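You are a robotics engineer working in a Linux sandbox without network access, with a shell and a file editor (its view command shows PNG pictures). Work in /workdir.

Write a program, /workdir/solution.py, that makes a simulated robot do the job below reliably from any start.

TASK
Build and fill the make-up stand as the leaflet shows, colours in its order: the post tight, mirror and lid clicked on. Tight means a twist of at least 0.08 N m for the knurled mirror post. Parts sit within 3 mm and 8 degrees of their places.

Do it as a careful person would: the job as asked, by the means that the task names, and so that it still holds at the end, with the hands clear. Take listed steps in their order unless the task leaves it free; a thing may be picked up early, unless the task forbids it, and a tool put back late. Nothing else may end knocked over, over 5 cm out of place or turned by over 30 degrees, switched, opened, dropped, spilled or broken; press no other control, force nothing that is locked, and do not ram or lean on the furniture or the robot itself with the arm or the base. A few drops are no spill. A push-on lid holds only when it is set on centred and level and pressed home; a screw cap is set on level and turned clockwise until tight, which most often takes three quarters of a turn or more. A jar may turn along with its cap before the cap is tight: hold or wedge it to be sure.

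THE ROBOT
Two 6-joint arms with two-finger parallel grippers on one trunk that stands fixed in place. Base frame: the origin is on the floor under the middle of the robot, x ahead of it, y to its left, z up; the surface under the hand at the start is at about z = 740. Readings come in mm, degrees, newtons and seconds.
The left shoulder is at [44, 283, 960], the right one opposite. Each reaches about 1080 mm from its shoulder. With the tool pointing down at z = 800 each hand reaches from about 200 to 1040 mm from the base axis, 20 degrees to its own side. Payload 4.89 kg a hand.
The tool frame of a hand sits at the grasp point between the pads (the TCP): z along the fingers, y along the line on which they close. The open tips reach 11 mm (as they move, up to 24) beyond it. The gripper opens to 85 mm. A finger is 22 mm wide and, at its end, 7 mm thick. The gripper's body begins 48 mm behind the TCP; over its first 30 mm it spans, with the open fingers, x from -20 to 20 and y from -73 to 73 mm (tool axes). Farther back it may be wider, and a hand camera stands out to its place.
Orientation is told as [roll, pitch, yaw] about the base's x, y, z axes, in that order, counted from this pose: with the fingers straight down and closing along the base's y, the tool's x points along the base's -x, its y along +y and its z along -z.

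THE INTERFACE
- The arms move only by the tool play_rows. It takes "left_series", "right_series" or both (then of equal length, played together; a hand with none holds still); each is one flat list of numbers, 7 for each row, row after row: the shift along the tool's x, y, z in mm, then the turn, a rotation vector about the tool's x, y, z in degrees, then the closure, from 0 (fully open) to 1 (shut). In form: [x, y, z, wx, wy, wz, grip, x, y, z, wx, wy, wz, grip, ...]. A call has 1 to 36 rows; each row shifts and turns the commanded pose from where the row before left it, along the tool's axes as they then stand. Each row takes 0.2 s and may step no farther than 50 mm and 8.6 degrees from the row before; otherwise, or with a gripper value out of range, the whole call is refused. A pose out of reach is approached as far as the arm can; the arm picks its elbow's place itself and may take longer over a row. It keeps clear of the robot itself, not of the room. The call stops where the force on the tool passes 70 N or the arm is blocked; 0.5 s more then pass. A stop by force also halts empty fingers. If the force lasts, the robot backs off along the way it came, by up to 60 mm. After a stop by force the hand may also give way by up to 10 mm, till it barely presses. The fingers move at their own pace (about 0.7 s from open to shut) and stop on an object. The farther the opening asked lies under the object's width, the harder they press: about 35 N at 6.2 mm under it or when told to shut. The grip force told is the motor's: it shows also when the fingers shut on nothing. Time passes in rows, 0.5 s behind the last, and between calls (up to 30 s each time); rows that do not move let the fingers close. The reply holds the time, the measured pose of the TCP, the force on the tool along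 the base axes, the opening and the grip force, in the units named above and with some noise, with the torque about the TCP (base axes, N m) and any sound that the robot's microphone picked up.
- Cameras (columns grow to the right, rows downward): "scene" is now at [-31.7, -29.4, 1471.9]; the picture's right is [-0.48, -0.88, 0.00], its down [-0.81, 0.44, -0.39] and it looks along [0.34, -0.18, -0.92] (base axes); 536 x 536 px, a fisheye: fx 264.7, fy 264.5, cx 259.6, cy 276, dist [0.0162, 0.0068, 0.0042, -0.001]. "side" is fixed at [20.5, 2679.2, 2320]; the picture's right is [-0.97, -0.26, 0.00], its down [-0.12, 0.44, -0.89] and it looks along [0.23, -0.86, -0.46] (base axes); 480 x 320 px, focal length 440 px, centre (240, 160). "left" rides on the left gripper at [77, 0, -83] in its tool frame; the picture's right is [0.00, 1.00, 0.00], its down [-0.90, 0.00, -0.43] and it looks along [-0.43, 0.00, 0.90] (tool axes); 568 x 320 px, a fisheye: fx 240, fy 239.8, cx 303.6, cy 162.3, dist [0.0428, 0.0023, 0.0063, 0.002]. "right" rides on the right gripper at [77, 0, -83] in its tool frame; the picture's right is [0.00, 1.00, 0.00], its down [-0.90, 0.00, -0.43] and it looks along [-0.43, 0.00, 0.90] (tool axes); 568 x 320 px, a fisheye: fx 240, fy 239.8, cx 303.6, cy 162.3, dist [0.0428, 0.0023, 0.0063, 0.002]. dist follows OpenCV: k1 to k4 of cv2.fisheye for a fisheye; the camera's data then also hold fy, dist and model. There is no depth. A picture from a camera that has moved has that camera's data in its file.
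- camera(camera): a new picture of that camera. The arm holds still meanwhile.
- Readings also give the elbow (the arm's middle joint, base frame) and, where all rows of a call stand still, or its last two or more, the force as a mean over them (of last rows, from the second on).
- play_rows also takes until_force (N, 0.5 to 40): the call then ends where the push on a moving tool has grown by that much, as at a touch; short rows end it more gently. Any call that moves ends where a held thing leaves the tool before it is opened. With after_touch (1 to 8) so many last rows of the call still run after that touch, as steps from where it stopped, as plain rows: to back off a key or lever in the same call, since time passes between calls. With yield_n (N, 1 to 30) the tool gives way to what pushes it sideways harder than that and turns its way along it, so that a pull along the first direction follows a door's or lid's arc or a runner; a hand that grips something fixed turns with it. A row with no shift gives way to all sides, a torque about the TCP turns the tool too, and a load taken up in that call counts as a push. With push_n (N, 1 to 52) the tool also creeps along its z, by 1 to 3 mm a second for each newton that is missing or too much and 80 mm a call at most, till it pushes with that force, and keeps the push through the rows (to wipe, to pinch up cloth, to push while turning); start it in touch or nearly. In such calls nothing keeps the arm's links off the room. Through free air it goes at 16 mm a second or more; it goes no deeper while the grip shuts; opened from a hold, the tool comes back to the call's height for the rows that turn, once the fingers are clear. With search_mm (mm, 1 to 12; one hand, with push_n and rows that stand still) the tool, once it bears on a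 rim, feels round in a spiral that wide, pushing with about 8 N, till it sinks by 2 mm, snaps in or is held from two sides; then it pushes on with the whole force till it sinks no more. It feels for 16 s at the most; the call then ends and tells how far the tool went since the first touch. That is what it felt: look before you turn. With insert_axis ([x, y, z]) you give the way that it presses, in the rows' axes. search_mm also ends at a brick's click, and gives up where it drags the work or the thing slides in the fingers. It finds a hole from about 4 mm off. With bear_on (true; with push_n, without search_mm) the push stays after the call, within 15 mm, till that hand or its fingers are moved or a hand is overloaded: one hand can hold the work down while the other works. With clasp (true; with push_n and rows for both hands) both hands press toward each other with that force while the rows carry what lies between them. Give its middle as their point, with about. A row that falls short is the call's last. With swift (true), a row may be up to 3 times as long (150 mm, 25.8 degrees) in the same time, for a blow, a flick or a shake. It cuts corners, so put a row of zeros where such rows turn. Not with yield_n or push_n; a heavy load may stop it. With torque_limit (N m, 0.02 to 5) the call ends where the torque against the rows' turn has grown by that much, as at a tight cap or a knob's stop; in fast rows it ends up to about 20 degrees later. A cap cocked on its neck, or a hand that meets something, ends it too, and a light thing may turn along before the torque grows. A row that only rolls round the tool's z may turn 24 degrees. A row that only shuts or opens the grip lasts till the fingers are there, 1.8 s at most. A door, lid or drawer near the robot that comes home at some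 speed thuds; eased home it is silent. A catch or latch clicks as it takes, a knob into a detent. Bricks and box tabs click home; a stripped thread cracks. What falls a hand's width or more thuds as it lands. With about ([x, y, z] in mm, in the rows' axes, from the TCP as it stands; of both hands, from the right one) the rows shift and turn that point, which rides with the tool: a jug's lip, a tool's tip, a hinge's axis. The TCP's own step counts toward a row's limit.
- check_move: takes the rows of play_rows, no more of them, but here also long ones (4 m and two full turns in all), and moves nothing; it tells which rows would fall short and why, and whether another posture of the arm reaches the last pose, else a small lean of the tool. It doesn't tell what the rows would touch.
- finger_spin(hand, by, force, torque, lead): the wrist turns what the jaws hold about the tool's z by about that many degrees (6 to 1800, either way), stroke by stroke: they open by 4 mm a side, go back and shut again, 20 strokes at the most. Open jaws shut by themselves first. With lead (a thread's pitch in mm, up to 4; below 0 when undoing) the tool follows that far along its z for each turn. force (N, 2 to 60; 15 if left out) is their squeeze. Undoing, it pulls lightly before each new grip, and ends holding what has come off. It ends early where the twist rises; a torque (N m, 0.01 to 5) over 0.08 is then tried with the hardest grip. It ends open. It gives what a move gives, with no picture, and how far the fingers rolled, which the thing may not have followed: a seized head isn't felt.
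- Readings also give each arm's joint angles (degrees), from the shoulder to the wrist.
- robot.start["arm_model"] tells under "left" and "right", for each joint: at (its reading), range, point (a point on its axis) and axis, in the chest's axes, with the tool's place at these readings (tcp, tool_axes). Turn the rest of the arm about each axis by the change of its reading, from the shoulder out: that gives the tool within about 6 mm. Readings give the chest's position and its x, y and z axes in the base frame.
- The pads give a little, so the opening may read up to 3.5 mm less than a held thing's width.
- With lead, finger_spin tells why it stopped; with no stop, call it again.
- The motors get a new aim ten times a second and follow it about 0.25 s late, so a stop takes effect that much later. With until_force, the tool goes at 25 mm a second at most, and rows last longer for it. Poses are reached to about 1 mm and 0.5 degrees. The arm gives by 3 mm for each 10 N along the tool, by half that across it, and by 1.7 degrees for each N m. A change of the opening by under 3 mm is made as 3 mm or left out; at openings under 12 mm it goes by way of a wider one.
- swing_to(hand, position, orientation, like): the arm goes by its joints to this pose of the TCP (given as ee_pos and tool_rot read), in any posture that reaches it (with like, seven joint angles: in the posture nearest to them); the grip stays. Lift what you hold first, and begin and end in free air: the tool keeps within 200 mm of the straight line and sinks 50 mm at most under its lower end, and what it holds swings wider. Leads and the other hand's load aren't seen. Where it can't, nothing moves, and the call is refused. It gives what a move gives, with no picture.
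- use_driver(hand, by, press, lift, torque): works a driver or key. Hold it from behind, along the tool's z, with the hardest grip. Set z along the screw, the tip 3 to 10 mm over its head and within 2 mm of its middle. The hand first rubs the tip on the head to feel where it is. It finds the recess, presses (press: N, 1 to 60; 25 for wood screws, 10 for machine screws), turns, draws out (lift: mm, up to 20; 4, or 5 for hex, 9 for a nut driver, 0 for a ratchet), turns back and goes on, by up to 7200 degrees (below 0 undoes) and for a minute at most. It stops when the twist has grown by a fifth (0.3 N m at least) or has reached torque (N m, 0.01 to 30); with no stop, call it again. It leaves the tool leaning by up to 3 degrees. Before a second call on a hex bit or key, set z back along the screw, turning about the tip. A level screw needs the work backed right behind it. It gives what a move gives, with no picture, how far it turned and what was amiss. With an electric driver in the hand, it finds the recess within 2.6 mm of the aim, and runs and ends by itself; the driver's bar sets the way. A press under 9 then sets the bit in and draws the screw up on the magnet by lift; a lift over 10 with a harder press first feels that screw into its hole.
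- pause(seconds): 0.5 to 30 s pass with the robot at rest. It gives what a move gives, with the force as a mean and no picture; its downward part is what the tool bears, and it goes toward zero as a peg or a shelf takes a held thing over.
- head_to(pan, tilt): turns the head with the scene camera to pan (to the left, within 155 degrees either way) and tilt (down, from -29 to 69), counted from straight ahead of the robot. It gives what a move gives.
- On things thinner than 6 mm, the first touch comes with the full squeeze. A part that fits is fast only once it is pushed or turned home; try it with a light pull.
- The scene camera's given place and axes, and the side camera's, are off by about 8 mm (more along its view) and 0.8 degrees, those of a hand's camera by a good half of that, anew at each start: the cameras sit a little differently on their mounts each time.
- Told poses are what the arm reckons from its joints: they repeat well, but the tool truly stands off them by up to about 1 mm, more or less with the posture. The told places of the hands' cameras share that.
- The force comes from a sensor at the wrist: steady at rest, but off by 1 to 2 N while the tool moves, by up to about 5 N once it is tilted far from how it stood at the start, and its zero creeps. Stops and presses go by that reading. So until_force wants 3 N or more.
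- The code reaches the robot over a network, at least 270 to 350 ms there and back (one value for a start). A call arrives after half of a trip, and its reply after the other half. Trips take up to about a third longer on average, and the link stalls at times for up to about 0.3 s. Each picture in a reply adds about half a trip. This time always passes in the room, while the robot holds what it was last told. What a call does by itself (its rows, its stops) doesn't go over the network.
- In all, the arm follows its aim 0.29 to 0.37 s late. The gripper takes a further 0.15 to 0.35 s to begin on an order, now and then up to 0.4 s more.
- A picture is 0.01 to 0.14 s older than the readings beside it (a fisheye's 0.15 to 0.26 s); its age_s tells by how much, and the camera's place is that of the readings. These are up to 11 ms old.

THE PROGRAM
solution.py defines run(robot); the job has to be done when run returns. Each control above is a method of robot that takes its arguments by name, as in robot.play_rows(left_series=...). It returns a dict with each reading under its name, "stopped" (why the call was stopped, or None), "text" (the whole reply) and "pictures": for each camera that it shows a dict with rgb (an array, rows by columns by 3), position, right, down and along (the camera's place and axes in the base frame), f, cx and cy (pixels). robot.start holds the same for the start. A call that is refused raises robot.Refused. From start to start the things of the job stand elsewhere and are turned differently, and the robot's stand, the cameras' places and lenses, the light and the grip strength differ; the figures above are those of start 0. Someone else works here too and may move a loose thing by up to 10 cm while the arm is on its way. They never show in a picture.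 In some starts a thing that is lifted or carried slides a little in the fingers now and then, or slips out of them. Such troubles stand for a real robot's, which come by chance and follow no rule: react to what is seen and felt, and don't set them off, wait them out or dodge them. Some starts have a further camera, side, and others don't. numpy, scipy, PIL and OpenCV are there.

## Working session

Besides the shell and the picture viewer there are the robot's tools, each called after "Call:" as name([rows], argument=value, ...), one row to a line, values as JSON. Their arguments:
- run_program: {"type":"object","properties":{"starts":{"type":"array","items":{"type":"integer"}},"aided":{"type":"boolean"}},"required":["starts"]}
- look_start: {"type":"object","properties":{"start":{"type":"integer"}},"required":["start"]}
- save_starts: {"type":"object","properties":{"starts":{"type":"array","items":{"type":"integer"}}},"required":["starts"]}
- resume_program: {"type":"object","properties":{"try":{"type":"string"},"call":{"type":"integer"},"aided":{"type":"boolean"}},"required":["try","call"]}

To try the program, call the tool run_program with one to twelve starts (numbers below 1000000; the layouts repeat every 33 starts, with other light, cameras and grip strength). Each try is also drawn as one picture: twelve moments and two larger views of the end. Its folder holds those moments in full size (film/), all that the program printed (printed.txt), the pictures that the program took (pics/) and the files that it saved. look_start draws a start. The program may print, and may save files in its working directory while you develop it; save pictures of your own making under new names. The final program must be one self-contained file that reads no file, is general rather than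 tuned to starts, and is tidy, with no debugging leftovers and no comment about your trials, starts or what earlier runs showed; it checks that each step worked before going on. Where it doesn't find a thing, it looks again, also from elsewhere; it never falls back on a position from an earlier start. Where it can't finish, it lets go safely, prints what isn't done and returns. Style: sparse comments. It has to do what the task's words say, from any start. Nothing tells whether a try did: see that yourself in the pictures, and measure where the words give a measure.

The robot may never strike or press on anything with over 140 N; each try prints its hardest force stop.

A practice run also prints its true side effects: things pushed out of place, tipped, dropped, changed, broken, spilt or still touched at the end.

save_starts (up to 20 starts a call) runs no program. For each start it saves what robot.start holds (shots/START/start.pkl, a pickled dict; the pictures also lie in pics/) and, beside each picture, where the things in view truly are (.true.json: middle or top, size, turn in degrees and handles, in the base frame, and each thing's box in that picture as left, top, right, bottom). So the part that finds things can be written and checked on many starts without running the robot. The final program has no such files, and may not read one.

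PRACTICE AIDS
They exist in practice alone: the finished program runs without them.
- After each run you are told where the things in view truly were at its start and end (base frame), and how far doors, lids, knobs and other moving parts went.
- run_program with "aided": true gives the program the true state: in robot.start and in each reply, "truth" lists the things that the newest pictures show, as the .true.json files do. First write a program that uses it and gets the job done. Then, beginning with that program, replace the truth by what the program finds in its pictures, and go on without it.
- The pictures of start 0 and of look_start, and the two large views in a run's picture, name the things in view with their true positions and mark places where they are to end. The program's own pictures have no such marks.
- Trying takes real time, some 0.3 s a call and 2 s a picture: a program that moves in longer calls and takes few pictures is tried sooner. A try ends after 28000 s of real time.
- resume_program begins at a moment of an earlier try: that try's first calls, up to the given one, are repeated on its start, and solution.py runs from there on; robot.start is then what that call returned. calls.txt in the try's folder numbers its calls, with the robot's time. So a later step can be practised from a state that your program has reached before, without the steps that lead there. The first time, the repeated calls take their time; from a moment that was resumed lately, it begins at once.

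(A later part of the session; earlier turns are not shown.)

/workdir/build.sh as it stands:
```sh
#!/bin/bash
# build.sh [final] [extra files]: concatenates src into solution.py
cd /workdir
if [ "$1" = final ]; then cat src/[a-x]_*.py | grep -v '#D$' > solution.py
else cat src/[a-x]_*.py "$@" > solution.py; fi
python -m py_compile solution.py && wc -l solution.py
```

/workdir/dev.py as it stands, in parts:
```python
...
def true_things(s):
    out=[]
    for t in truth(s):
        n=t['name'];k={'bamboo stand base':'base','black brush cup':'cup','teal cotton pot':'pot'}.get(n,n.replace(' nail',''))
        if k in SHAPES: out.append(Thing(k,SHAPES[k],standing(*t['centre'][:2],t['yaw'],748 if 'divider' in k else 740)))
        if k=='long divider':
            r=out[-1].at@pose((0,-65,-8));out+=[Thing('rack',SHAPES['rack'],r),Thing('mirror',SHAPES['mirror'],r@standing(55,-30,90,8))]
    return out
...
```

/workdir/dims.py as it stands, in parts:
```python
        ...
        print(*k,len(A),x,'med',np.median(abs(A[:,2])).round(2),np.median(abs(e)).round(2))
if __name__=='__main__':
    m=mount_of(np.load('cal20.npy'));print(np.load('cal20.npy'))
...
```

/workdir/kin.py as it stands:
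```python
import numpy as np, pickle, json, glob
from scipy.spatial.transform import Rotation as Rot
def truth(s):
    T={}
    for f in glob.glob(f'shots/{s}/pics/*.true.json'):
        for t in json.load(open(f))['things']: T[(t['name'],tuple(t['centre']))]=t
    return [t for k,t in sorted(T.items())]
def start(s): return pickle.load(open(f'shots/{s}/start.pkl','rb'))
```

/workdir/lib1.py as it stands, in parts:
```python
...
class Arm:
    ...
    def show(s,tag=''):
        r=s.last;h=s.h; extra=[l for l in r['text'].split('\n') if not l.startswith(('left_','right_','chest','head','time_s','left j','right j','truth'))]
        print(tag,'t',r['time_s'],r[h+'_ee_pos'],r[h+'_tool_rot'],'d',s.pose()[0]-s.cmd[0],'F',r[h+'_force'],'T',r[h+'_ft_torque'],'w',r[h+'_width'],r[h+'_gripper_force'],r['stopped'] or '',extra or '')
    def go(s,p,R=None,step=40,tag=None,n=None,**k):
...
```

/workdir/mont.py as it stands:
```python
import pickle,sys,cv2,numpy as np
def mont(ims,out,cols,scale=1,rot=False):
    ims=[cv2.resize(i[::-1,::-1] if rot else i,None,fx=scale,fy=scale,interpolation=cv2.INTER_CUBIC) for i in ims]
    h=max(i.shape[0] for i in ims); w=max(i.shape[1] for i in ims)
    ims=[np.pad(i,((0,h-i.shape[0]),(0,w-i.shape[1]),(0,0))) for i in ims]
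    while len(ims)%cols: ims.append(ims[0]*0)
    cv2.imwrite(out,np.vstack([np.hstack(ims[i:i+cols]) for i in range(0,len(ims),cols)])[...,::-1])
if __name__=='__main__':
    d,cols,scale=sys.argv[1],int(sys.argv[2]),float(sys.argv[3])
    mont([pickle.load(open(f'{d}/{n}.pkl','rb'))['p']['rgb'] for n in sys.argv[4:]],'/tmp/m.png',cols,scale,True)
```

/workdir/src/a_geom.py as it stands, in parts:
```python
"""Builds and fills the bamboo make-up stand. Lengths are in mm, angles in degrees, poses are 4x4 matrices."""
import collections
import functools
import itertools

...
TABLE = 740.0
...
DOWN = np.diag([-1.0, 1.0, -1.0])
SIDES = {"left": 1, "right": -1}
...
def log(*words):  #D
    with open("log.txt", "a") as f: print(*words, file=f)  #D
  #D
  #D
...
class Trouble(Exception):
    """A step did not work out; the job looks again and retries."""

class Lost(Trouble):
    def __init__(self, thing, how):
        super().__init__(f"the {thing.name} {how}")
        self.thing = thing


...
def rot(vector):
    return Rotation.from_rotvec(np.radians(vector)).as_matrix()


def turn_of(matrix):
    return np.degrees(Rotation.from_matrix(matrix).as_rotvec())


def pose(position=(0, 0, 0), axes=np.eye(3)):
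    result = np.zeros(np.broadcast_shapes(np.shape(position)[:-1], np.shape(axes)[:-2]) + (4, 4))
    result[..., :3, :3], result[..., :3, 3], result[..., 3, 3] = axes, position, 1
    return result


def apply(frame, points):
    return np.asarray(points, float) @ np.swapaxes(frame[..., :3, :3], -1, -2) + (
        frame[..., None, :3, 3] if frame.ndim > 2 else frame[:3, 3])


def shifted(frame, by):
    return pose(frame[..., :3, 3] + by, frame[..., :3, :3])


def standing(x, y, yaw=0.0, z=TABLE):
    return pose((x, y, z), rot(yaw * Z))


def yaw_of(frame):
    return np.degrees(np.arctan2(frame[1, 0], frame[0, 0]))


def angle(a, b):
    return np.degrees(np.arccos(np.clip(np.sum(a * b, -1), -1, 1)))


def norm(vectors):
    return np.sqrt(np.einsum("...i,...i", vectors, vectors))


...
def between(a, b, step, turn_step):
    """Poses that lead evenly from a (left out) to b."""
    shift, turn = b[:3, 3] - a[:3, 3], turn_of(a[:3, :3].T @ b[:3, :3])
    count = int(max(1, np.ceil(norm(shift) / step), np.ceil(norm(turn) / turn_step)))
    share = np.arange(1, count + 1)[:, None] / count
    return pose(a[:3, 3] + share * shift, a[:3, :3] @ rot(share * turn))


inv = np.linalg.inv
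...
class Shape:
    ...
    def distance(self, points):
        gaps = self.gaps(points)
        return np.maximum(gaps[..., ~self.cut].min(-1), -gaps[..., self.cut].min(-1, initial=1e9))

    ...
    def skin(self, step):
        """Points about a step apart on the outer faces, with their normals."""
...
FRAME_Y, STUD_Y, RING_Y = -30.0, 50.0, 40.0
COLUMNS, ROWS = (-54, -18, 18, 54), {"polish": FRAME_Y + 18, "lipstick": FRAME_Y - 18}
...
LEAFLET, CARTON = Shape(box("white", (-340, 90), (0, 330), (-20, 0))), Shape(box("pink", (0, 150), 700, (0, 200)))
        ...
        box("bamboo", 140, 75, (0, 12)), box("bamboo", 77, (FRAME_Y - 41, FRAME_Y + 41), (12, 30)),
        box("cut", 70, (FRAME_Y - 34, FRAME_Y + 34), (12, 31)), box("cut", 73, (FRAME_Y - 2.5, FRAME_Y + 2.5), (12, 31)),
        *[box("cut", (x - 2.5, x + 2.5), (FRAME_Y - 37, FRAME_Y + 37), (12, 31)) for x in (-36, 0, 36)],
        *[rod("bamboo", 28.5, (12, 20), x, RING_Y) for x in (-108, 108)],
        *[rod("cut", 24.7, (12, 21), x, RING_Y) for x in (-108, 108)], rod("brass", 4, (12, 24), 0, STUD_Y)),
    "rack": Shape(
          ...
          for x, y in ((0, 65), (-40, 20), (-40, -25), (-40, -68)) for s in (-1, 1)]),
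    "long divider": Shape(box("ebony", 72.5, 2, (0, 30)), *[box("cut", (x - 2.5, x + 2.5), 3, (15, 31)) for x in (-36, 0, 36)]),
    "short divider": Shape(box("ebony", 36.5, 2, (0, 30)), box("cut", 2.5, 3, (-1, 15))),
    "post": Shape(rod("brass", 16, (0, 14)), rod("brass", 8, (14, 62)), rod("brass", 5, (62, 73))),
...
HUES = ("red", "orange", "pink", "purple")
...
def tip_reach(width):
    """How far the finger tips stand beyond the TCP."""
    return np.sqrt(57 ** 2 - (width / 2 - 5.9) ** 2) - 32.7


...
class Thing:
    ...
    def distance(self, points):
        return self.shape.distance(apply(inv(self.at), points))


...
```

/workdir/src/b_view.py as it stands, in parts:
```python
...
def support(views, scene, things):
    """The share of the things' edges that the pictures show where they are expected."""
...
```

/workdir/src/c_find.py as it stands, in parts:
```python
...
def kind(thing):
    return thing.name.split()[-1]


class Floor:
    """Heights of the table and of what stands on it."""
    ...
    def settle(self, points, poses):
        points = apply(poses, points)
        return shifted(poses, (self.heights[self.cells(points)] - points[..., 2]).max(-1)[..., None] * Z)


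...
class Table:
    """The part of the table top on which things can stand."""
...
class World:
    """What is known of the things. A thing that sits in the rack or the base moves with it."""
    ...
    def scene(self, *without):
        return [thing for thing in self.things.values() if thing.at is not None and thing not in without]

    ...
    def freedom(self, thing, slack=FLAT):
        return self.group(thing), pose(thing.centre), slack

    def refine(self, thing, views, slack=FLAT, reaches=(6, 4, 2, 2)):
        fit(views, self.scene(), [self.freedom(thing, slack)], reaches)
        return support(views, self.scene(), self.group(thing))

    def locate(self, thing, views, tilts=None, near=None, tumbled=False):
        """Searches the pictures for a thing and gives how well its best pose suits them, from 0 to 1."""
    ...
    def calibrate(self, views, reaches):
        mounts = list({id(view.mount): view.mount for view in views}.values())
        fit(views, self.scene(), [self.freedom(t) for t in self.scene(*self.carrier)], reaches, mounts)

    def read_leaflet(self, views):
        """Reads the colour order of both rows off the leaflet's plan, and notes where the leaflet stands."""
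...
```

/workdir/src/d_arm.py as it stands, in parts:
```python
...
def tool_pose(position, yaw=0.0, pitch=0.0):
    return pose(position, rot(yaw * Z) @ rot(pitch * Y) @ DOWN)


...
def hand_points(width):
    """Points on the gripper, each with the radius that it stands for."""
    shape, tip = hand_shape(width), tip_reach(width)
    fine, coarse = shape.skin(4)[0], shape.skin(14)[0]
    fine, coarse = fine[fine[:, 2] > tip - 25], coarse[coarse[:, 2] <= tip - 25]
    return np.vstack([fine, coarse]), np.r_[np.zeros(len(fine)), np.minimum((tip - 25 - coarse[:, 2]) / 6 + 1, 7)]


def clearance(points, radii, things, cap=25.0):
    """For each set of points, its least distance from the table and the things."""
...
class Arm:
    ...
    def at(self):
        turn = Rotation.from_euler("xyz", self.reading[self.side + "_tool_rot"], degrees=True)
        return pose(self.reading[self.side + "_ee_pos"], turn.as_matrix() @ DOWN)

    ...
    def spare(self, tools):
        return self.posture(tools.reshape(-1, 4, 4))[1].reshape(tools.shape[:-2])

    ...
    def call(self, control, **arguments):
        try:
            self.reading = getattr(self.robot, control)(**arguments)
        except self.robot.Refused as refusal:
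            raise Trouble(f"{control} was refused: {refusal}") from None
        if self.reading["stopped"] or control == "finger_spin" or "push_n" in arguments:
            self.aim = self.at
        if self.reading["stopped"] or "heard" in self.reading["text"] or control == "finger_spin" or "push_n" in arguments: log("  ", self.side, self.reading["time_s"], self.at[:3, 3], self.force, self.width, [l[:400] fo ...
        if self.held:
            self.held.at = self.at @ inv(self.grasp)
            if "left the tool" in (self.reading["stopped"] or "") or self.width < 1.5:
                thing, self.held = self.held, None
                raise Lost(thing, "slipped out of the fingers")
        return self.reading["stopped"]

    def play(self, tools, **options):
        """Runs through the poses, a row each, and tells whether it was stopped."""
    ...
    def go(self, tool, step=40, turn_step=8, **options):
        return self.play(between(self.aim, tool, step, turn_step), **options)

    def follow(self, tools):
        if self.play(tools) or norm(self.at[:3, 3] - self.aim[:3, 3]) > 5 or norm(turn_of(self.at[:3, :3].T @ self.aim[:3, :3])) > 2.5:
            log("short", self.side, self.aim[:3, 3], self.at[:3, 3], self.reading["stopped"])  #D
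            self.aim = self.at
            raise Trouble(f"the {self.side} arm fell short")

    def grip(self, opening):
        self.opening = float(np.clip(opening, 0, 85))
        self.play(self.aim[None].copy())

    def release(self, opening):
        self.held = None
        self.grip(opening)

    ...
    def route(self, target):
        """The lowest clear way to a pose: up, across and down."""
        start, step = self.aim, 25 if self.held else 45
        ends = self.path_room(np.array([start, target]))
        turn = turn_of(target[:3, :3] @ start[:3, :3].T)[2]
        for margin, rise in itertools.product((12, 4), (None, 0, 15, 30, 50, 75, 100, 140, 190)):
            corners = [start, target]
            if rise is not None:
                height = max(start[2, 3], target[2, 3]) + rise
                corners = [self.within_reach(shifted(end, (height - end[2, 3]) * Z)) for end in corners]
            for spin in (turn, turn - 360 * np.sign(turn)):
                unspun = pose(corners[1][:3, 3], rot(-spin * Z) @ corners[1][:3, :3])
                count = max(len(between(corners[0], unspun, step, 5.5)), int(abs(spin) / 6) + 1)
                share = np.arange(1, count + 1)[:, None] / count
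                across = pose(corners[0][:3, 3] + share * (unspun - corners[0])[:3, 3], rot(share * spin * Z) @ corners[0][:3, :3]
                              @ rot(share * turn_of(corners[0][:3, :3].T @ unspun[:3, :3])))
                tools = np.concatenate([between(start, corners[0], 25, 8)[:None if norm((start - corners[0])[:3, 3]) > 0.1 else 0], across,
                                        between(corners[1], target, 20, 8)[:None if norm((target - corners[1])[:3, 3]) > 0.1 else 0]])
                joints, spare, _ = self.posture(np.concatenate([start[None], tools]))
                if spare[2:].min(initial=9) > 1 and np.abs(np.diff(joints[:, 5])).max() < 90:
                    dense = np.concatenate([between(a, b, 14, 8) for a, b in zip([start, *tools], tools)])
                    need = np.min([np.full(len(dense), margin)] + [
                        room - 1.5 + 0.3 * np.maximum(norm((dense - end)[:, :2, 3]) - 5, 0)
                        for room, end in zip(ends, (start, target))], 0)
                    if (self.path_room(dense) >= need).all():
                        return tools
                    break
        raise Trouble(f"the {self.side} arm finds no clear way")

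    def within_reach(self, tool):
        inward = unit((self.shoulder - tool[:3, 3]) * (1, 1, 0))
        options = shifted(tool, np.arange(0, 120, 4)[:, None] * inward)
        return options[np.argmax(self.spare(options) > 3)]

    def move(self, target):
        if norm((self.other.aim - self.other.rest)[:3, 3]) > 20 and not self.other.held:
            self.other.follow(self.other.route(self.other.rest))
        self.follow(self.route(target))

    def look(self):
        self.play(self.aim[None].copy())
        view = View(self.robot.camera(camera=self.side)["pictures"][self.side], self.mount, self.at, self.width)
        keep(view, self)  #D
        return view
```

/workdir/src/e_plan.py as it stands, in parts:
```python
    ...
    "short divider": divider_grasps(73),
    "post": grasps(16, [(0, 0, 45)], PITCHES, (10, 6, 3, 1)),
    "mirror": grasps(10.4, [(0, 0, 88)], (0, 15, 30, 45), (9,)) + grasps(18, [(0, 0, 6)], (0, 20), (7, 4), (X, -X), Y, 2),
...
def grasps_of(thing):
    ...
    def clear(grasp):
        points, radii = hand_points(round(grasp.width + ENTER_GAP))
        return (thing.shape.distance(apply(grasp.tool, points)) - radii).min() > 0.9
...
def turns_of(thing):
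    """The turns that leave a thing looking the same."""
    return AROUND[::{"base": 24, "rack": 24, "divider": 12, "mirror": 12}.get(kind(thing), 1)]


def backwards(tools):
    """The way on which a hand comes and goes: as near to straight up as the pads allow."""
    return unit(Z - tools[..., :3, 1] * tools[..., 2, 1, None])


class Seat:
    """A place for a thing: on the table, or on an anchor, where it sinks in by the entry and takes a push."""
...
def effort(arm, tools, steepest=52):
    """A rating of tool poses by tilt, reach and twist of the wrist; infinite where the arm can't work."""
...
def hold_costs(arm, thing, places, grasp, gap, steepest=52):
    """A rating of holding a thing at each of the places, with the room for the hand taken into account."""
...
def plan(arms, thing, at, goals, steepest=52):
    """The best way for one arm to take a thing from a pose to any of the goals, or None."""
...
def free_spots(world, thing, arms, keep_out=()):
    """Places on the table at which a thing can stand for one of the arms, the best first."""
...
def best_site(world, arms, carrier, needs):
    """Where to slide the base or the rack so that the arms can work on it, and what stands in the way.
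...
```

```bash
cd /workdir; cat > src/f_job.py <<'EOF'


# ---------------------------------------------------------------- the job

SURVEY = ((600, 330, 1020, 0, 85), (620, 60, 1020, 0, 55), (790, 150, 980, 90, 85), (830, 400, 980, -90, 30))
IN_HAND = (1.0, 1.5, 0.7, 0.5, 1.0, 0.5)
SETTLED = (2, 2, 1.5, 2, 2, 2)
FOUND, SURE = 0.28, 0.45


class Job:
    def __init__(self, robot):
        self.world = World()
        self.arms = [Arm(robot, side, self.world) for side in SIDES]
        self.arms[0].other, self.arms[1].other = self.arms[::-1]
        self.seats = {}

    def holder(self):
        return next((arm for arm in self.arms if arm.held), None)

    # -- looking

    def survey(self):
        views = []
        for arm, (x, y, z, yaw, opening) in itertools.product(self.arms, SURVEY):
            arm.opening = opening
            arm.move(tool_pose((x, y * SIDES[arm.side], z), yaw * SIDES[arm.side]))
            views.append(arm.look())
        return views

    def take_stock(self):
        world, views = self.world, self.survey()
        world.table = Table(views)
        for carrier in world.base, world.rack:
            world.locate(carrier, views)
            world.calibrate(views, (8, 5, 3, 2))
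        ratings = {thing: world.locate(thing, views, RESTS[kind(thing)][:1])
                   for thing in world.things.values() if thing.at is None}
        world.calibrate(views, (4, 3, 2))
        self.lay_out(world.read_leaflet(views))
        for thing, rating in ratings.items():
            if rating < FOUND:
                self.find(thing)

    def lay_out(self, orders):
        things, base = self.world.things, self.world.base
        seats = {"long divider": Seat(standing(0, FRAME_Y, 0, 12), base, 18)}
        for name, x in zip(("first", "second", "third"), (0, -36, 36)):
            seats[name + " short divider"] = Seat(standing(x, FRAME_Y, 90, 12), base, 30)
        seats["post"] = Seat(standing(0, STUD_Y, 0, 12), base, 12)
        seats["mirror"] = Seat(standing(0, STUD_Y, 0, 74), base, 11, 30)
        seats["cup"] = Seat(standing(-108, RING_Y, 0, 12), base, 8)
        seats["pot"] = Seat(standing(108, RING_Y, 0, 12), base, 8)
        seats["lid"] = Seat(standing(0, 0, 0, 50), things["pot"], 5, 30)
        for row, y in ROWS.items():
            for hue, x in zip(orders[row], COLUMNS):
                seats[f"{hue} {row}"] = Seat(standing(x, y, 0, 12), base, 30)
        self.seats = {things[name]: seat for name, seat in seats.items()}

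    def find(self, thing, fallen=False):
        """Looks for a thing from several sides of where it was last seen, then over the whole table."""
        world = self.world
        if thing.at is not None:
            spot = thing.centre
            arm, views = self.holder() or self.arms[int(spot[1] < 0)], []
            arm.opening = arm.opening if arm.held else 85
            for yaw in (0, 75, -75):
                tool = tool_pose((*spot[:2], 930), yaw)
                with contextlib.suppress(NoWay):
                    arm.move(arm.within_reach(shifted(tool, 15 * tool[:3, 0])))
                    views.append(arm.look())
            if views and world.locate(thing, views, near=(spot, 220), tumbled=fallen) > FOUND:
                return
        if self.holder() or world.locate(thing, self.survey(), tumbled=fallen) < FOUND:
            raise Trouble(f"the {thing.name} can't be found")

    def watch(self, view, thing):
        """Brings a thing's pose up to date from a close view, and gives how far that moved it."""
        world, before = self.world, thing.centre
        carrier = world.carrier.get(thing, thing)
        rating = world.refine(carrier, [view])
        log("  watch", carrier.name, round(rating, 2), thing.centre - before)  #D
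        if rating < SURE:
            seen = carrier.at
            found = world.locate(carrier, [view], near=(carrier.centre, 130))
            if found < rating + 0.08:
                world.put(carrier, seen)
            if max(found, rating) < FOUND:
                world.put(carrier, seen)
                self.find(carrier)
                return np.inf
        return norm(thing.centre - before)

    # -- handling

    def pick(self, thing, way):
        arm, width = way.arm, way.grasp.width
        grasp = inv(thing.at) @ way.start @ way.grasp.tool
        tool = thing.at @ grasp
        tips = apply(tool, (0, 0, tip_reach(width)))[2]
        rise = backwards(tool) * max(35, apply(thing.at, thing.shape.skin(12)[0])[:, 2].max() + 15 - tips)
        arm.opening = min(width + ENTER_GAP, 85)
        log("pick", thing.name, arm.side, round(way.cost, 1), "tilt", round(angle(tool[:3, 2], -Z)), "yaw", round(yaw_of(tool @ DOWN)), tool[:3, 3])  #D
        arm.move(arm.within_reach(shifted(tool, rise)))
        if self.watch(arm.look(), thing) > 6:
            raise Trouble(f"the {thing.name} is not where it was")
        tool = thing.at @ grasp
        arm.go(shifted(tool, 0.8 * rise))
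        if arm.go(tool, step=4, until_force=6) and norm((arm.at - tool)[:3, 3]) > 4:
            raise Trouble(f"the fingers met something on their way to the {thing.name}")
        arm.grip(width - 7)
        log("  gripped", arm.width, (inv(tool) @ arm.at)[:3, 3], arm.force)  #D
        if not max(width - 4, 2) < arm.width < width + 2.5:
            arm.grip(width + ENTER_GAP)
            raise Trouble(f"the fingers missed the {thing.name}")
        arm.held, arm.grasp = thing, grasp @ pose((inv(tool) @ arm.at)[:3, 3] * (1, 0, 1))
        if thing not in (self.world.base, self.world.rack):
            self.world.carrier.pop(thing, None)
            arm.go(shifted(arm.aim, 25 * Z), step=6)
            log("  lifted", arm.width, arm.force)  #D

    def sight(self, arm, seat, grasp):
        """Measures the seat and the thing in the hand in one picture, and gives how far the seat has moved."""
        world, thing, view = self.world, arm.held, arm.look()
        moved = self.watch(view, seat.anchor) if seat.anchor else 0
        if moved < 6:
            thing.at = arm.at @ inv(grasp)
            groups = [([thing], arm.at, IN_HAND)]
            if seat.anchor in world.carrier:
                groups.append(world.freedom(seat.anchor, (1, 1, 0.01, 0.01, 0.01, 0.01)))
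            fit([view], world.scene(), groups, (5, 3, 2, 2))
            arm.grasp = inv(thing.at) @ arm.at
            d = inv(arm.grasp) @ grasp; log("  in hand", round(support([view], world.scene(), [thing]), 2), d[:3, 3], turn_of(d[:3, :3]))  #D
        return moved

    def place(self, arm, seat):
        thing, grasp, width = arm.held, arm.grasp, arm.width
        places = seat.places(thing)
        costs = hold_costs(arm, thing, places, Grasp(grasp, width, 0), LEAVE_GAP)
        if costs.min() == np.inf:
            raise NoWay(f"the {thing.name} can't be put in its place as it is held")
        costs += angle((places @ grasp)[:, :3, 0], arm.aim[:3, 0]) / 400
        turn = inv(seat.at) @ places[costs.argmin()]

        def above(height):
            return shifted(seat.at @ turn @ arm.grasp, height * Z)
        log("place", thing.name, arm.side, round(costs.min(), 1), "yaw", round(yaw_of(above(0) @ DOWN)), above(0)[:3, 3])  #D
        arm.move(above(seat.entry + 14))
        if self.sight(arm, seat, grasp) > 6:
            raise Trouble(f"the place for the {thing.name} has moved")
        if seat.anchor:
            arm.go(above(seat.entry + 5), step=3, until_force=4)
            if self.sight(arm, seat, grasp) > 6:
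                raise Trouble(f"the place for the {thing.name} has moved")
        arm.settle(above(seat.entry + 2.5))
        arm.go(shifted(arm.aim, -(seat.entry + 6.5) * Z), step=1.5, until_force=5)
        left = (arm.at - above(0))[2, 3]
        log("  lowered", (inv(above(0)) @ arm.at)[:3, 3], "left", round(left, 1))  #D
        down = (-Z @ arm.aim[:3, :3]).tolist()
        if kind(thing) != "post" and left > 3.5:
            arm.play(np.array([arm.aim] * 2), push_n=seat.push or 10, search_mm=3, insert_axis=down)
            left = (arm.at - above(0))[2, 3]
            log("  searched", (inv(above(0)) @ arm.at)[:3, 3], "left", round(left, 1))  #D
            if left > 3.5:
                raise Trouble(f"the {thing.name} does not go in")
        elif seat.push:
            arm.go(shifted(arm.aim, -16 * Z), step=1, until_force=seat.push)
            log("  pushed", (inv(above(0)) @ arm.at)[:3, 3])  #D
        if kind(thing) == "post" and seat.anchor:
            arm.held = None
            for _ in range(3):
                arm.call("finger_spin", hand=arm.side, by=720, force=20, torque=0.15, lead=1.25)
                log(arm.reading["text"])  #D
        arm.release(width + LEAVE_GAP)
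        thing.at = seat.at @ turn
        if seat.anchor:
            self.world.carrier[thing] = self.world.base
        arm.go(shifted(arm.aim, 45 * Z), step=10)

    def seated(self, arm, thing, seat):
        world, view = self.world, arm.look()
        self.watch(view, thing)
        rating = world.refine(thing, [view], SETTLED, (4, 3, 2))
        off = inv(seat.at) @ thing.at
        log("  seated", thing.name, round(rating, 2), off[:3, 3], round(angle(off[:3, 2], Z), 1))  #D
        return True

    def slide(self, carrier, site):
        way = plan(self.arms, carrier, carrier.at, site[None])
        if not way:
            raise Trouble(f"the {carrier.name} can't be taken hold of")
        self.pick(carrier, way)
        arm = way.arm
        arm.held = None
        arm.play(between(carrier.at, site, 6, 3) @ arm.grasp)
        self.world.put(carrier, site)
        arm.release(way.grasp.width + ENTER_GAP)
        arm.go(shifted(arm.aim, 60 * Z), step=15)
        self.watch(arm.look(), carrier)

    def reachers(self, thing, places):
        tools = np.array([grasp.tool for grasp in grasps_of(thing)])[:, None]
        return [arm for arm in self.arms if effort(arm, places @ tools).min() < np.inf]

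    @functools.cached_property
    def fittings(self):
        """For each part, the tool poses on the base in which it can be put in among the parts before it."""
        world, stand, fittings = self.world, [self.world.base], {}
        for thing, seat in self.seats.items():
            at = seat.at if seat.anchor is world.base else stand[-1].at @ seat.offset
            tools, steepest = [], 1 if kind(thing) == "post" else 31
            for grasp in grasps_of(thing):
                if angle(grasp.tool[:3, 2], -Z) < steepest and grasp.cost < 1.2:
                    options = at @ turns_of(thing)[::1 + (len(turns_of(thing)) > 2)] @ grasp.tool
                    points, radii = hand_points(round(grasp.width + LEAVE_GAP))
                    tools += list(options[clearance(apply(options, points), radii, stand) > 2])
            fittings[thing] = inv(world.base.at) @ tools
            stand.append(Thing(thing.name, thing.shape, at))
        return fittings

    def make_room(self, carrier, needs):
        for _ in range(6):
            site, blockers = best_site(self.world, self.arms, carrier, needs)
            if norm((site - carrier.at).ravel()) < 0.01:
                return
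            way = [Thing(carrier.name, carrier.shape, at) for at in between(carrier.at, site, 30, 10)]
            for blocker in blockers:
                self.set_aside(blocker, self.arms, way)
            self.slide(carrier, site)

    def site_base(self, parts):
        needs = []
        for thing in parts:
            takers = self.reachers(thing, thing.at @ turns_of(thing))
            price = np.inf if self.world.carrier.get(thing) is self.world.rack else 1 if kind(thing) == "post" else 3
            needs.append((self.fittings[thing], {arm: 0 if arm in (takers or self.arms[:1]) else price for arm in self.arms}))
        self.make_room(self.world.base, needs)

    def set_aside(self, thing, users, keep_out=()):
        for spot in itertools.islice(free_spots(self.world, thing, users, keep_out), 8):
            way = plan(self.arms, thing, thing.at, spot.places(thing))
            if way:
                self.pick(thing, way)
                return self.place(way.arm, spot)
        raise Trouble(f"the {thing.name} can't be taken")

    def bring(self, thing):
        seat, world = self.seats[thing], self.world
        arm = self.holder()
        if not arm:
            way = plan(self.arms, thing, thing.at, seat.places(thing), 1 if kind(thing) == "post" else 35)
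            if not way and world.carrier.get(thing) is world.rack:
                tools = inv(world.rack.at) @ thing.at @ turns_of(thing) @ grasps_of(thing)[2].tool
                self.make_room(world.rack, [(tools, {arm: 0 for arm in self.arms})])
                return False
            if not way:
                self.set_aside(thing, self.reachers(thing, seat.places(thing)))
                return False
            self.pick(thing, way)
            arm = way.arm
        self.place(arm, seat)
        return self.seated(arm, thing, seat)

    def back_off(self):
        for arm in self.arms:
            if arm.aim[2, 3] < TABLE + 200:
                arm.go(arm.within_reach(shifted(arm.aim, 40 * Z)), step=10)

    def build(self):
        self.take_stock()
        self.site_base(list(self.seats))
        for thing in self.seats:
            for _ in range(6):
                try:
                    if self.bring(thing):
                        break
                except Lost as loss:
                    log("LOST", loss)  #D
                    self.find(loss.thing, True)
                except Trouble as trouble:
                    log("TROUBLE", trouble)  #D
                    self.back_off()
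            else:
                raise Trouble(f"the {thing.name} is not in its place")
        for arm in self.arms:
            arm.move(arm.rest)


def run(robot):
    job = Job(robot)
    try:
        job.build()
    except Trouble as trouble:
        print("Not done:", trouble)
EOF
python - <<'EOF'
import re
p='/workdir/src/a_geom.py';s=open(p).read()
s=s.replace("import collections\n","import collections\nimport contextlib\n")
s=s.replace('''class Lost(Trouble):''','''class NoWay(Trouble):
    """A pose can't be reached."""


class Lost(Trouble):''')
open(p,'w').write(s)
p='/workdir/src/d_arm.py';s=open(p).read()
s=s.replace('raise Trouble(f"the {self.side} arm finds no clear way")','raise NoWay(f"the {self.side} arm finds no clear way")')
s=s.replace('''    def follow(self, tools):''','''    def settle(self, tool):
        """Goes to a pose, and makes up for what the hand falls short of it sideways."""
        self.go(tool, step=2)
        for _ in range(3):
            miss = (tool - self.at)[:3, 3]
            log("  settle", miss, turn_of(tool[:3, :3] @ self.at[:3, :3].T))  #D
            if norm(miss[:2]) < 0.3:
                break
            self.go(shifted(self.aim, 0.8 * miss))

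    def follow(self, tools):''')
open(p,'w').write(s)
EOF
./build.sh
cat > fake.py <<'EOF'
"""Kinematic stand-in for the robot: checks planning on all layouts without pictures."""
import dev
from dev import *
import traceback
class Fake:
    class Refused(Exception): pass
    def __init__(s):
        s.T={'left':tool_pose((607,222,1090)),'right':tool_pose((657,-242,1006))};s.w={'left':85.,'right':85.};s.t=0;s.start=s.reply();s.job=None
    def reply(s,stopped=None):
        r={'time_s':round(s.t,1),'stopped':stopped,'text':''}
        for h in SIDES:
            r[h+'_ee_pos']=s.T[h][:3,3].copy();r[h+'_tool_rot']=Rotation.from_matrix(s.T[h][:3,:3]@DOWN).as_euler('xyz',degrees=True);r[h+'_width']=s.w[h];r[h+'_force']=[0,0,0];r[h+'_ft_torque']=[0,0,0]
        return r
    def play_rows(s,**k):
        for h in SIDES:
            if h+'_series' in k:
                R=np.reshape(k[h+'_series'],(-1,7))
                assert len(R)<=36
                for r in R:
                    if norm(r[:3])>50 or norm(r[3:6])>8.6 and (norm(r[3:5])>1e-6 or abs(r[5])>24): raise s.Refused(str(r))
                    s.T[h]=s.T[h]@pose(r[:3],rot(r[3:6]));s.t+=.2
                    a=[a for a in s.job.arms if a.side==h][0]
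                    if a.spare(s.T[h][None])[0]<0: print('OUT OF REACH',h,s.T[h][:3,3])
                o=85*(1-R[-1,6]);s.w[h]=o if o>=s.w[h] or len(R)>1 and not a.held else (s.w[h] if a.held else max(o+7 if o>0 else s.w[h]-14,0))
        s.t+=.9
        return s.reply()
    def finger_spin(s,**k): return s.reply()
def fake_job(n,rng=None):
    f=Fake();J=Job(f);f.job=J;W=J.world;rng=np.random.default_rng(n)
    T={t.name:t for t in true_things(n)}
    W.table=Table.__new__(Table);W.table.front,W.table.left,W.table.right=567,650,-650
    W.put(W.base,T['base'].at);W.put(W.rack,T['rack'].at)
    W.fixtures=[Thing('leaflet',LEAFLET,pose((1075,-60,740),rot(-90*Z)@rot(60*X))),Thing("carton", CARTON, standing(Table.BACK + 5, 0))]
    for t in truth(n):
        if 'post' in t['name']:
            p=W.things['post'];a=rot(rng.uniform(0,360)*Z)@rot(98*X);p.at=Floor([]).settle(p.shape.skin(2)[0],pose(np.array(t['centre'])-a@p.shape.centre,a)[None])[0]
    for k,t in W.things.items():
        if t.at is None and k in T: t.at=T[k].at
    for t in W.things.values():
        while t.at is None:
            p=np.array([rng.uniform(640,1000),rng.uniform(-520,300),750])
            if min(o.distance(p[None])[0] for o in W.scene()+W.fixtures)>55: t.at=standing(*p[:2])
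    J.lay_out({r:HUES for r in ROWS});J.take_stock=lambda:0;J.watch=lambda *a:0;J.sight=lambda *a:0;J.seated=lambda *a:True
    for a in J.arms: a.look=lambda:0
    return f,J
if __name__=='__main__':
    L=[]
    for n in map(int,sys.argv[2:]):
        dev.log=(lambda *a:print(*a) if not str(a[0]).startswith(('  ','{')) and len(a)>1 else 0) if sys.argv[1]=='v' else (lambda *a:L.append(a))
        L.clear();f,J=fake_job(n);t0=time.time()
        try: J.build();res='ok'
        except Trouble as e: res=str(e)
        print(n,res,'sim',round(f.t),'cpu',round(time.time()-t0),'picks',sum(a[0]=='pick' for a in L),[a[1:] for a in L if a[0]=='site' and a[3] is not None and (np.any(a[3][0]) or a[3][1])],{str(a[1]) for a in L if a[0]=='TROUBLE'},flush=True)
EOF
python fake.py v 20 2>&1 | tail -60
```

```text
1388 solution.py
Traceback (most recent call last):
  File "/workdir/fake.py", line 51, in <module>
    try: J.build();res='ok'
         ~~~~~~~^^
  File "<string>", line 1365, in build
  File "<string>", line 1330, in site_base
  File "<string>", line 1311, in fittings
ValueError: matmul: Input operand 1 has a mismatch in its core dimension 0, with gufunc signature (n?,k),(k,m?)->(n?,m?) (size 0 is different from 4)
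```

```bash
cd /workdir; cat > /tmp/a.py <<'EOF'
import sys; sys.path.insert(0,'/workdir')
from fake import *
f,J=fake_job(20)
for n,t in J.world.things.items():
    if n.split()[0] in ('orange','pink','purple','second','third'): continue
    L=next(GRASPS[name] for name in GRASPS if t.name.endswith(name))
    print(n,len(L),len(grasps_of(t)),sorted({(round(angle(g.tool[:3,2],-Z)),round(g.cost,1)) for g in grasps_of(t)})[:40])
    if not len(grasps_of(t)) or 1:
        for g in L:
            if angle(g.tool[:3,2],-Z)<1:
                p,r=hand_points(round(g.width+14));d=t.shape.distance(apply(g.tool,p))-r
                if d.min()<0.9: print('   ',g.tool[:3,3],d.min(),p[d.argmin()],r[d.argmin()])
EOF
python /tmp/a.py | cut -c1-330
```

```text
base 240 48 [(0, 0.0), (0, 0.5), (0, 0.8), (0, 1.2)]
rack 6 6 [(0, 0.0)]
long divider 74 74 [(0, 0.0), (0, 0.4), (0, 1.0), (0, 1.6), (15, 0.0), (15, 0.4), (15, 1.0), (15, 1.6), (30, 0.0), (30, 0.4), (30, 1.0), (30, 1.6), (90, 2.0)]
post 76 74 [(0, 0.0), (0, 0.5), (0, 0.9), (0, 1.1), (15, 0.0), (15, 0.5), (15, 0.9), (15, 1.1), (30, 0.0), (30, 0.5), (30, 0.9), (30, 1.1), (45, 0.0), (45, 0.5), (45, 0.9), (45, 1.1), (60, 0.0), (60, 0.5), (60, 0.9), (60, 1.1), (75, 0.0), (75, 0.5), (75, 0.9), (75, 1.1), (90, 0.0), (90, 0.5), (90, 0.9), (90, 1.1), (105, 0.0), (1
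mirror 19 15 [(0, 0.0), (15, 0.0), (30, 0.0), (45, 0.0), (90, 2.0), (90, 2.4), (110, 2.0), (110, 2.4)]
cup 19 17 [(0, 0.0), (15, 0.0), (30, 0.0), (45, 0.0), (60, 0.0), (75, 0.0), (90, 0.0), (105, 0.0), (120, 0.0)]
pot 19 19 [(0, 0.0), (15, 0.0), (30, 0.0), (45, 0.0), (60, 0.0), (75, 0.0), (90, 0.0), (105, 0.0), (120, 0.0), (135, 0.0)]
lid 64 40 [(0, 0.0), (0, 0.4), (0, 0.6), (0, 2.0), (15, 0.0), (15, 0.4), (15, 0.6), (15, 2.0), (30, 0.4), (30, 0.6), (30, 2.0), (45, 0.6), (45, 2.0), (60, 2.0), (75, 2.0), (90, 2.0), (105, 2.0), (120, 2.0), (135, 2.0), (150, 2.0), (165, 2.0), (180, 2.0)]
red polish 57 57 [(0, 0.0), (0, 0.5), (0, 0.9), (15, 0.0), (15, 0.5), (15, 0.9), (30, 0.0), (30, 0.5), (30, 0.9), (45, 0.0), (45, 0.5), (45, 0.9), (60, 0.0), (60, 0.5), (60, 0.9), (75, 0.0), (75, 0.5), (75, 0.9), (90, 0.0), (90, 0.5), (90, 0.9), (105, 0.0), (105, 0.5), (105, 0.9), (120, 0.0), (120, 0.5), (120, 0.9), (135, 0.0), 
red lipstick 57 57 [(0, 0.0), (0, 0.6), (0, 1.1), (15, 0.0), (15, 0.6), (15, 1.1), (30, 0.0), (30, 0.6), (30, 1.1), (45, 0.0), (45, 0.6), (45, 1.1), (60, 0.0), (60, 0.6), (60, 1.1), (75, 0.0), (75, 0.6), (75, 1.1), (90, 0.0), (90, 0.6), (90, 1.1), (105, 0.0), (105, 0.6), (105, 1.1), (120, 0.0), (120, 0.6), (120, 1.1), (135, 0.0)
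first short divider 32 32 [(0, 1.0), (0, 1.6), (15, 1.0), (15, 1.6), (30, 1.0), (30, 1.6), (90, 2.0)]
```

```bash
cd /workdir; cat > /tmp/a.py <<'EOF'
import sys; sys.path.insert(0,'/workdir')
from fake import *
f,J=fake_job(20)
t=J.world.base
for g in GRASPS['base'][:10]:
    p,r=hand_points(round(g.width+14));d=t.shape.distance(apply(g.tool,p))-r
    print('   ',g.tool[:3,3],g.tool[:3,2],d.min(),p[d.argmin()],apply(g.tool,p[d.argmin()]),r[d.argmin()])
print(hand_points(21)[0].shape)
import dev
old=dev.clearance
def c(*a):
    r=old(*a);print(a[2][-1].name,r.round(1));return r
dev.clearance=c
J.fittings
EOF
python /tmp/a.py 2>&1| cut -c1-200 | head -70
```

```text
    [-63.8  -67.5   36.68] [ 0.64  0.   -0.77] -1.311983612581642 [11.  10.5  1.2] [-71.45 -57.    28.69] 0.0
    [-59.22 -67.5   39.33] [ 0.34  0.   -0.94] 0.5803468273373511 [-5.4  22.5  11.45] [-50.23 -45.    30.42] 0.0
    [-54.   -67.5   40.25] [ 0.  0. -1.] 1.408095781899263 [-11.    10.5    8.84] [-43.   -57.    31.41] 0.0
    [-48.78 -67.5   39.33] [-0.34  0.   -0.94] 0.5803468273373475 [ 5.4  22.5  11.45] [-57.77 -45.    30.42] 0.0
    [-44.2  -67.5   36.68] [-0.64  0.   -0.77] -0.8613654003982276 [-11.    10.5   24.11] [-51.27 -57.    11.14] 0.0
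    [-67.66 -67.5   41.28] [ 0.64  0.   -0.77] -0.4022591027174087 [11.   10.5   8.84] [-70.4  -57.    27.43] 0.0
    [-61.27 -67.5   44.97] [ 0.34  0.   -0.94] 0.5637310471695471 [ 7.33 10.5  12.66] [-63.83 -57.    30.56] 0.0
    [-54.   -67.5   46.25] [ 0.  0. -1.] 1.1353685091719896 [-9.   20.   15.11] [-45.   -47.5   31.14] 0.0
    [-46.73 -67.5   44.97] [-0.34  0.   -0.94] 0.5637310471695471 [-7.33 10.5  12.66] [-44.17 -57.    30.56] 0.0
    [-40.34 -67.5   41.28] [-0.64  0.   -0.77] 0.555762266128383 [ 7.33 10.5  20.3 ] [-59.   -57.    30.44] 0.0
(748, 3)
base [0.5 0.5]
base [0.5 0.5]
base [1.1 1.1]
base [0.5 0.5]
base [0.5 0.5]
base [0.8 0.8]
base [0.5 0.5]
base [1.5 1.5]
base [0.5 0.5]
base [0.8 0.8]
base [0.6 0.6]
base [0.7 0.7]
base [1.3 1.3]
base [0.7 0.7]
base [0.6 0.6]
base [0.6 0.6]
base [0.7 0.7]
base [1.3 1.3]
base [0.7 0.7]
base [0.6 0.6]
base [0.6 0.6]
base [0.7 0.7]
base [1.3 1.3]
base [0.7 0.7]
base [0.6 0.6]
base [0.6 0.6]
base [0.7 0.7]
base [1.3 1.3]
base [0.7 0.7]
base [0.6 0.6]
Traceback (most recent call last):
  File "/tmp/a.py", line 14, in <module>
    J.fittings
  File "<string>", line 1311, in fittings
ValueError: matmul: Input operand 1 has a mismatch in its core dimension 0, with gufunc signature (n?,k),(k,m?)->(n?,m?) (size 0 is different from 4)
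```

```bash
cd /workdir; python - <<'EOF'
p='/workdir/src/a_geom.py';s=open(p).read()
s=s.replace("(12, 31))","(12, 70))").replace("24.7, (12, 21)","24.7, (12, 60)").replace("(3, 86)","(3, 120)").replace("(3, 56)","(3, 90)")
open(p,'w').write(s)
EOF
python fake.py v 20 2>&1 | tail -60
```

```text
site base 1.1 (array([0., 0.]), 0) []
Traceback (most recent call last):
  File "/workdir/fake.py", line 51, in <module>
    try: J.build();res='ok'
         ~~~~~~~^^
  File "<string>", line 1369, in build
  File "<string>", line 1353, in bring
  File "<string>", line 1197, in pick
ValueError: matmul: Input operand 1 has a mismatch in its core dimension 0, with gufunc signature (n?,k),(k,m?)->(n?,m?) (size 3 is different from 4)
```

```bash
cd /workdir; ./build.sh; sed -n 1197p solution.py; grep -n "DOWN" solution.py | head -20
```

```text
1388 solution.py
        log("pick", thing.name, arm.side, round(way.cost, 1), "tilt", round(angle(tool[:3, 2], -Z)), "yaw", round(yaw_of(tool @ DOWN)), tool[:3, 3])  #D
14:DOWN = np.diag([-1.0, 1.0, -1.0])
736:    return pose(position, rot(yaw * Z) @ rot(pitch * Y) @ DOWN)
773:        return pose(self.reading[self.side + "_ee_pos"], turn.as_matrix() @ DOWN)
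1197:        log("pick", thing.name, arm.side, round(way.cost, 1), "tilt", round(angle(tool[:3, 2], -Z)), "yaw", round(yaw_of(tool @ DOWN)), tool[:3, 3])  #D
1241:        log("place", thing.name, arm.side, round(costs.min(), 1), "yaw", round(yaw_of(above(0) @ DOWN)), above(0)[:3, 3])  #D
```

```bash
cd /workdir; sed -i 's/yaw_of(tool @ DOWN)/yaw_of(tool[:3, :3] @ DOWN)/; s/yaw_of(above(0) @ DOWN)/yaw_of(above(0)[:3, :3] @ DOWN)/' src/f_job.py; python fake.py v 20 2>&1 | tail -60
```

```text
site base 1.1 (array([0., 0.]), 0) []
pick long divider left 2.5 tilt 0 yaw -71 [872.   430.   784.17]
place long divider left 1.0 yaw -95 [714.11 126.61 788.17]
pick first short divider left 3.5 tilt 0 yaw -71 [822.29 436.15 786.17]
place first short divider left 1.6 yaw -5 [732.05 125.05 790.17]
pick second short divider left 3.5 tilt 0 yaw -71 [779.74 421.5  786.17]
place second short divider left 1.5 yaw -5 [735.18 160.91 790.17]
pick third short divider left 3.5 tilt 0 yaw -71 [739.08 407.5  786.17]
place third short divider left 1.6 yaw -5 [728.91  89.18 790.17]
TROUBLE the post can't be taken
TROUBLE the post can't be taken
TROUBLE the post can't be taken
TROUBLE the post can't be taken
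TROUBLE the post can't be taken
TROUBLE the post can't be taken
20 the post is not in its place sim 118 cpu 3 picks 0 [] set()
```

```bash
cd /workdir; sed -i 's/"post": grasps(16, \[(0, 0, 45)\], PITCHES, (10, 6, 3, 1))/"post": grasps(16, [(0, 0, 42)], (0, 15, 30, 49, 60, 75, 98, 120), (10, 6, 3, 1))/' src/e_plan.py; python fake.py v 20 2>&1 | tail -n +10
```

```text
pick post left 9.9 tilt 49 yaw 11 [609.59 377.32 767.21]
place post left 4.2 yaw 15 [623.04 375.46 797.26]
pick post left 1.4 tilt 0 yaw 15 [640.   380.   796.26]
place post left 0.7 yaw -5 [793.81 119.64 808.26]
pick mirror left 1.7 tilt 0 yaw 19 [800.08 347.07 851.3 ]
place mirror left 1.2 yaw 85 [793.81 119.64 917.3 ]
pick cup left 1.6 tilt 0 yaw -31 [602.   205.   817.35]
place cup left 0.9 yaw -50 [793.26 228.1  829.35]
pick pot left 3.2 tilt 0 yaw -9 [938.   169.   787.35]
place pot left 1.0 yaw 40 [774.43  12.92 799.35]
pick lid right 1.5 tilt 0 yaw -15 [ 806.01 -420.19  777.22]
place lid right 0.9 yaw 25 [774.43  12.92 839.22]
pick red polish right 3.4 tilt 15 yaw 25 [877.65 -45.56 809.78]
place red polish right 1.7 yaw 25 [733.41 177.28 821.78]
pick orange polish right 2.1 tilt 0 yaw 8 [ 668.   -277.    810.26]
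place orange polish right 1.4 yaw -5 [733.61 142.98 822.26]
pick pink polish right 2.1 tilt 0 yaw -3 [ 861.   -314.    810.26]
place pink polish right 1.4 yaw -5 [730.48 107.11 822.26]
pick purple polish right 1.5 tilt 0 yaw 31 [613.    58.   810.26]
place purple polish right 0.9 yaw 55 [727.34  71.25 822.26]
pick red lipstick left 1.4 tilt 0 yaw -37 [ 628.   -223.    806.11]
place red lipstick left 0.7 yaw -20 [700.89 181.98 818.11]
pick orange lipstick right 2.4 tilt 0 yaw 31 [603.   148.   806.11]
place orange lipstick right 1.8 yaw 40 [697.75 146.11 818.11]
pick pink lipstick right 2.4 tilt 0 yaw 2 [ 763.   -225.    806.11]
place pink lipstick right 1.8 yaw 40 [694.61 110.25 818.11]
pick purple lipstick left 4.1 tilt 0 yaw -5 [871.    10.   806.11]
place purple lipstick left 1.9 yaw -50 [691.48  74.39 818.11]
20 ok sim 494 cpu 6 picks 0 [] set()
```

```bash
cd /workdir; ./build.sh
(python fake.py q $(seq 0 2 32) > /tmp/f0.txt 2>&1 &  python fake.py q $(seq 1 2 32) > /tmp/f1.txt 2>&1; wait); cat /tmp/f0.txt /tmp/f1.txt | sort -n | cut -c1-260
```

```text
1388 solution.py
0 the mirror is not in its place sim 162 cpu 3 picks 6 [] set()
1 ok sim 511 cpu 10 picks 19 [('base', 17.7, (array([-45.,   0.]), -45), [])] set()
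2 the long divider is not in its place sim 16 cpu 2 picks 1 [('rack', 10.4, (array([-30.,   0.]), 0), [])] set()
3 ok sim 520 cpu 6 picks 18 [] set()
4 the cup is not in its place sim 297 cpu 4 picks 13 [] set()
5 the lid is not in its place sim 342 cpu 3 picks 15 [] set()
6 ok sim 506 cpu 11 picks 19 [('base', 21.2, (array([-120.,  -15.]), 0), [])] set()
7 ok sim 530 cpu 26 picks 20 [('base', 30.6, (array([-120.,   45.]), 45), ['cup'])] set()
8 the post is not in its place sim 126 cpu 3 picks 4 [] {"the post can't be taken"}
9 the post is not in its place sim 120 cpu 3 picks 10 [] {'the left arm finds no clear way'}
10 the post is not in its place sim 135 cpu 4 picks 5 [('rack', 9.6, (array([-30.,   0.]), 0), [])] {"the post can't be taken"}
11 ok sim 502 cpu 5 picks 18 [] set()
12 the post is not in its place sim 125 cpu 3 picks 4 [] {"the post can't be taken"}
13 the post is not in its place sim 255 cpu 7 picks 12 [('base', 16.2, (array([-75., -30.]), -30), []), ('rack', 11.6, (array([-45.,   0.]), 0), [])] set()
14 the post is not in its place sim 117 cpu 4 picks 4 [] {"the post can't be taken"}
15 ok sim 477 cpu 5 picks 18 [] set()
16 the post is not in its place sim 137 cpu 4 picks 5 [('rack', 10.4, (array([-30.,   0.]), 0), [])] {"the post can't be taken"}
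17 ok sim 523 cpu 5 picks 19 [] set()
18 the post is not in its place sim 117 cpu 3 picks 4 [] {"the post can't be taken"}
19 the post is not in its place sim 140 cpu 7 picks 5 [('base', 14.4, (array([-60., -30.]), 45), [])] {"the post can't be taken"}
20 ok sim 494 cpu 6 picks 18 [] set()
21 the post is not in its place sim 121 cpu 4 picks 4 [] {"the post can't be taken"}
22 the post is not in its place sim 121 cpu 3 picks 4 [] {"the post can't be taken"}
23 the post is not in its place sim 136 cpu 8 picks 5 [('base', 16.4, (array([-60.,  15.]), -45), [])] {"the post can't be taken"}
24 the post is not in its place sim 117 cpu 3 picks 4 [] {"the post can't be taken"}
25 the post is not in its place sim 133 cpu 9 picks 5 [('base', 19.8, (array([-30.,  30.]), 0), [])] {"the post can't be taken"}
26 the pink polish is not in its place sim 427 cpu 7 picks 18 [] set()
27 the post is not in its place sim 131 cpu 8 picks 5 [('base', 16.4, (array([-60., -15.]), 45), [])] {"the post can't be taken"}
28 ok sim 492 cpu 8 picks 19 [('base', 15.3, (array([-45., -15.]), -30), [])] set()
29 the post is not in its place sim 126 cpu 6 picks 5 [('base', 15.3, (array([-45.,   0.]), 30), [])] {"the post can't be taken"}
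30 the post is not in its place sim 136 cpu 6 picks 5 [('base', 15.6, (array([-60.,   0.]), -30), [])] {"the post can't be taken"}
31 the post is not in its place sim 121 cpu 4 picks 4 [] {"the post can't be taken"}
32 ok sim 547 cpu 7 picks 18 [] set()
```

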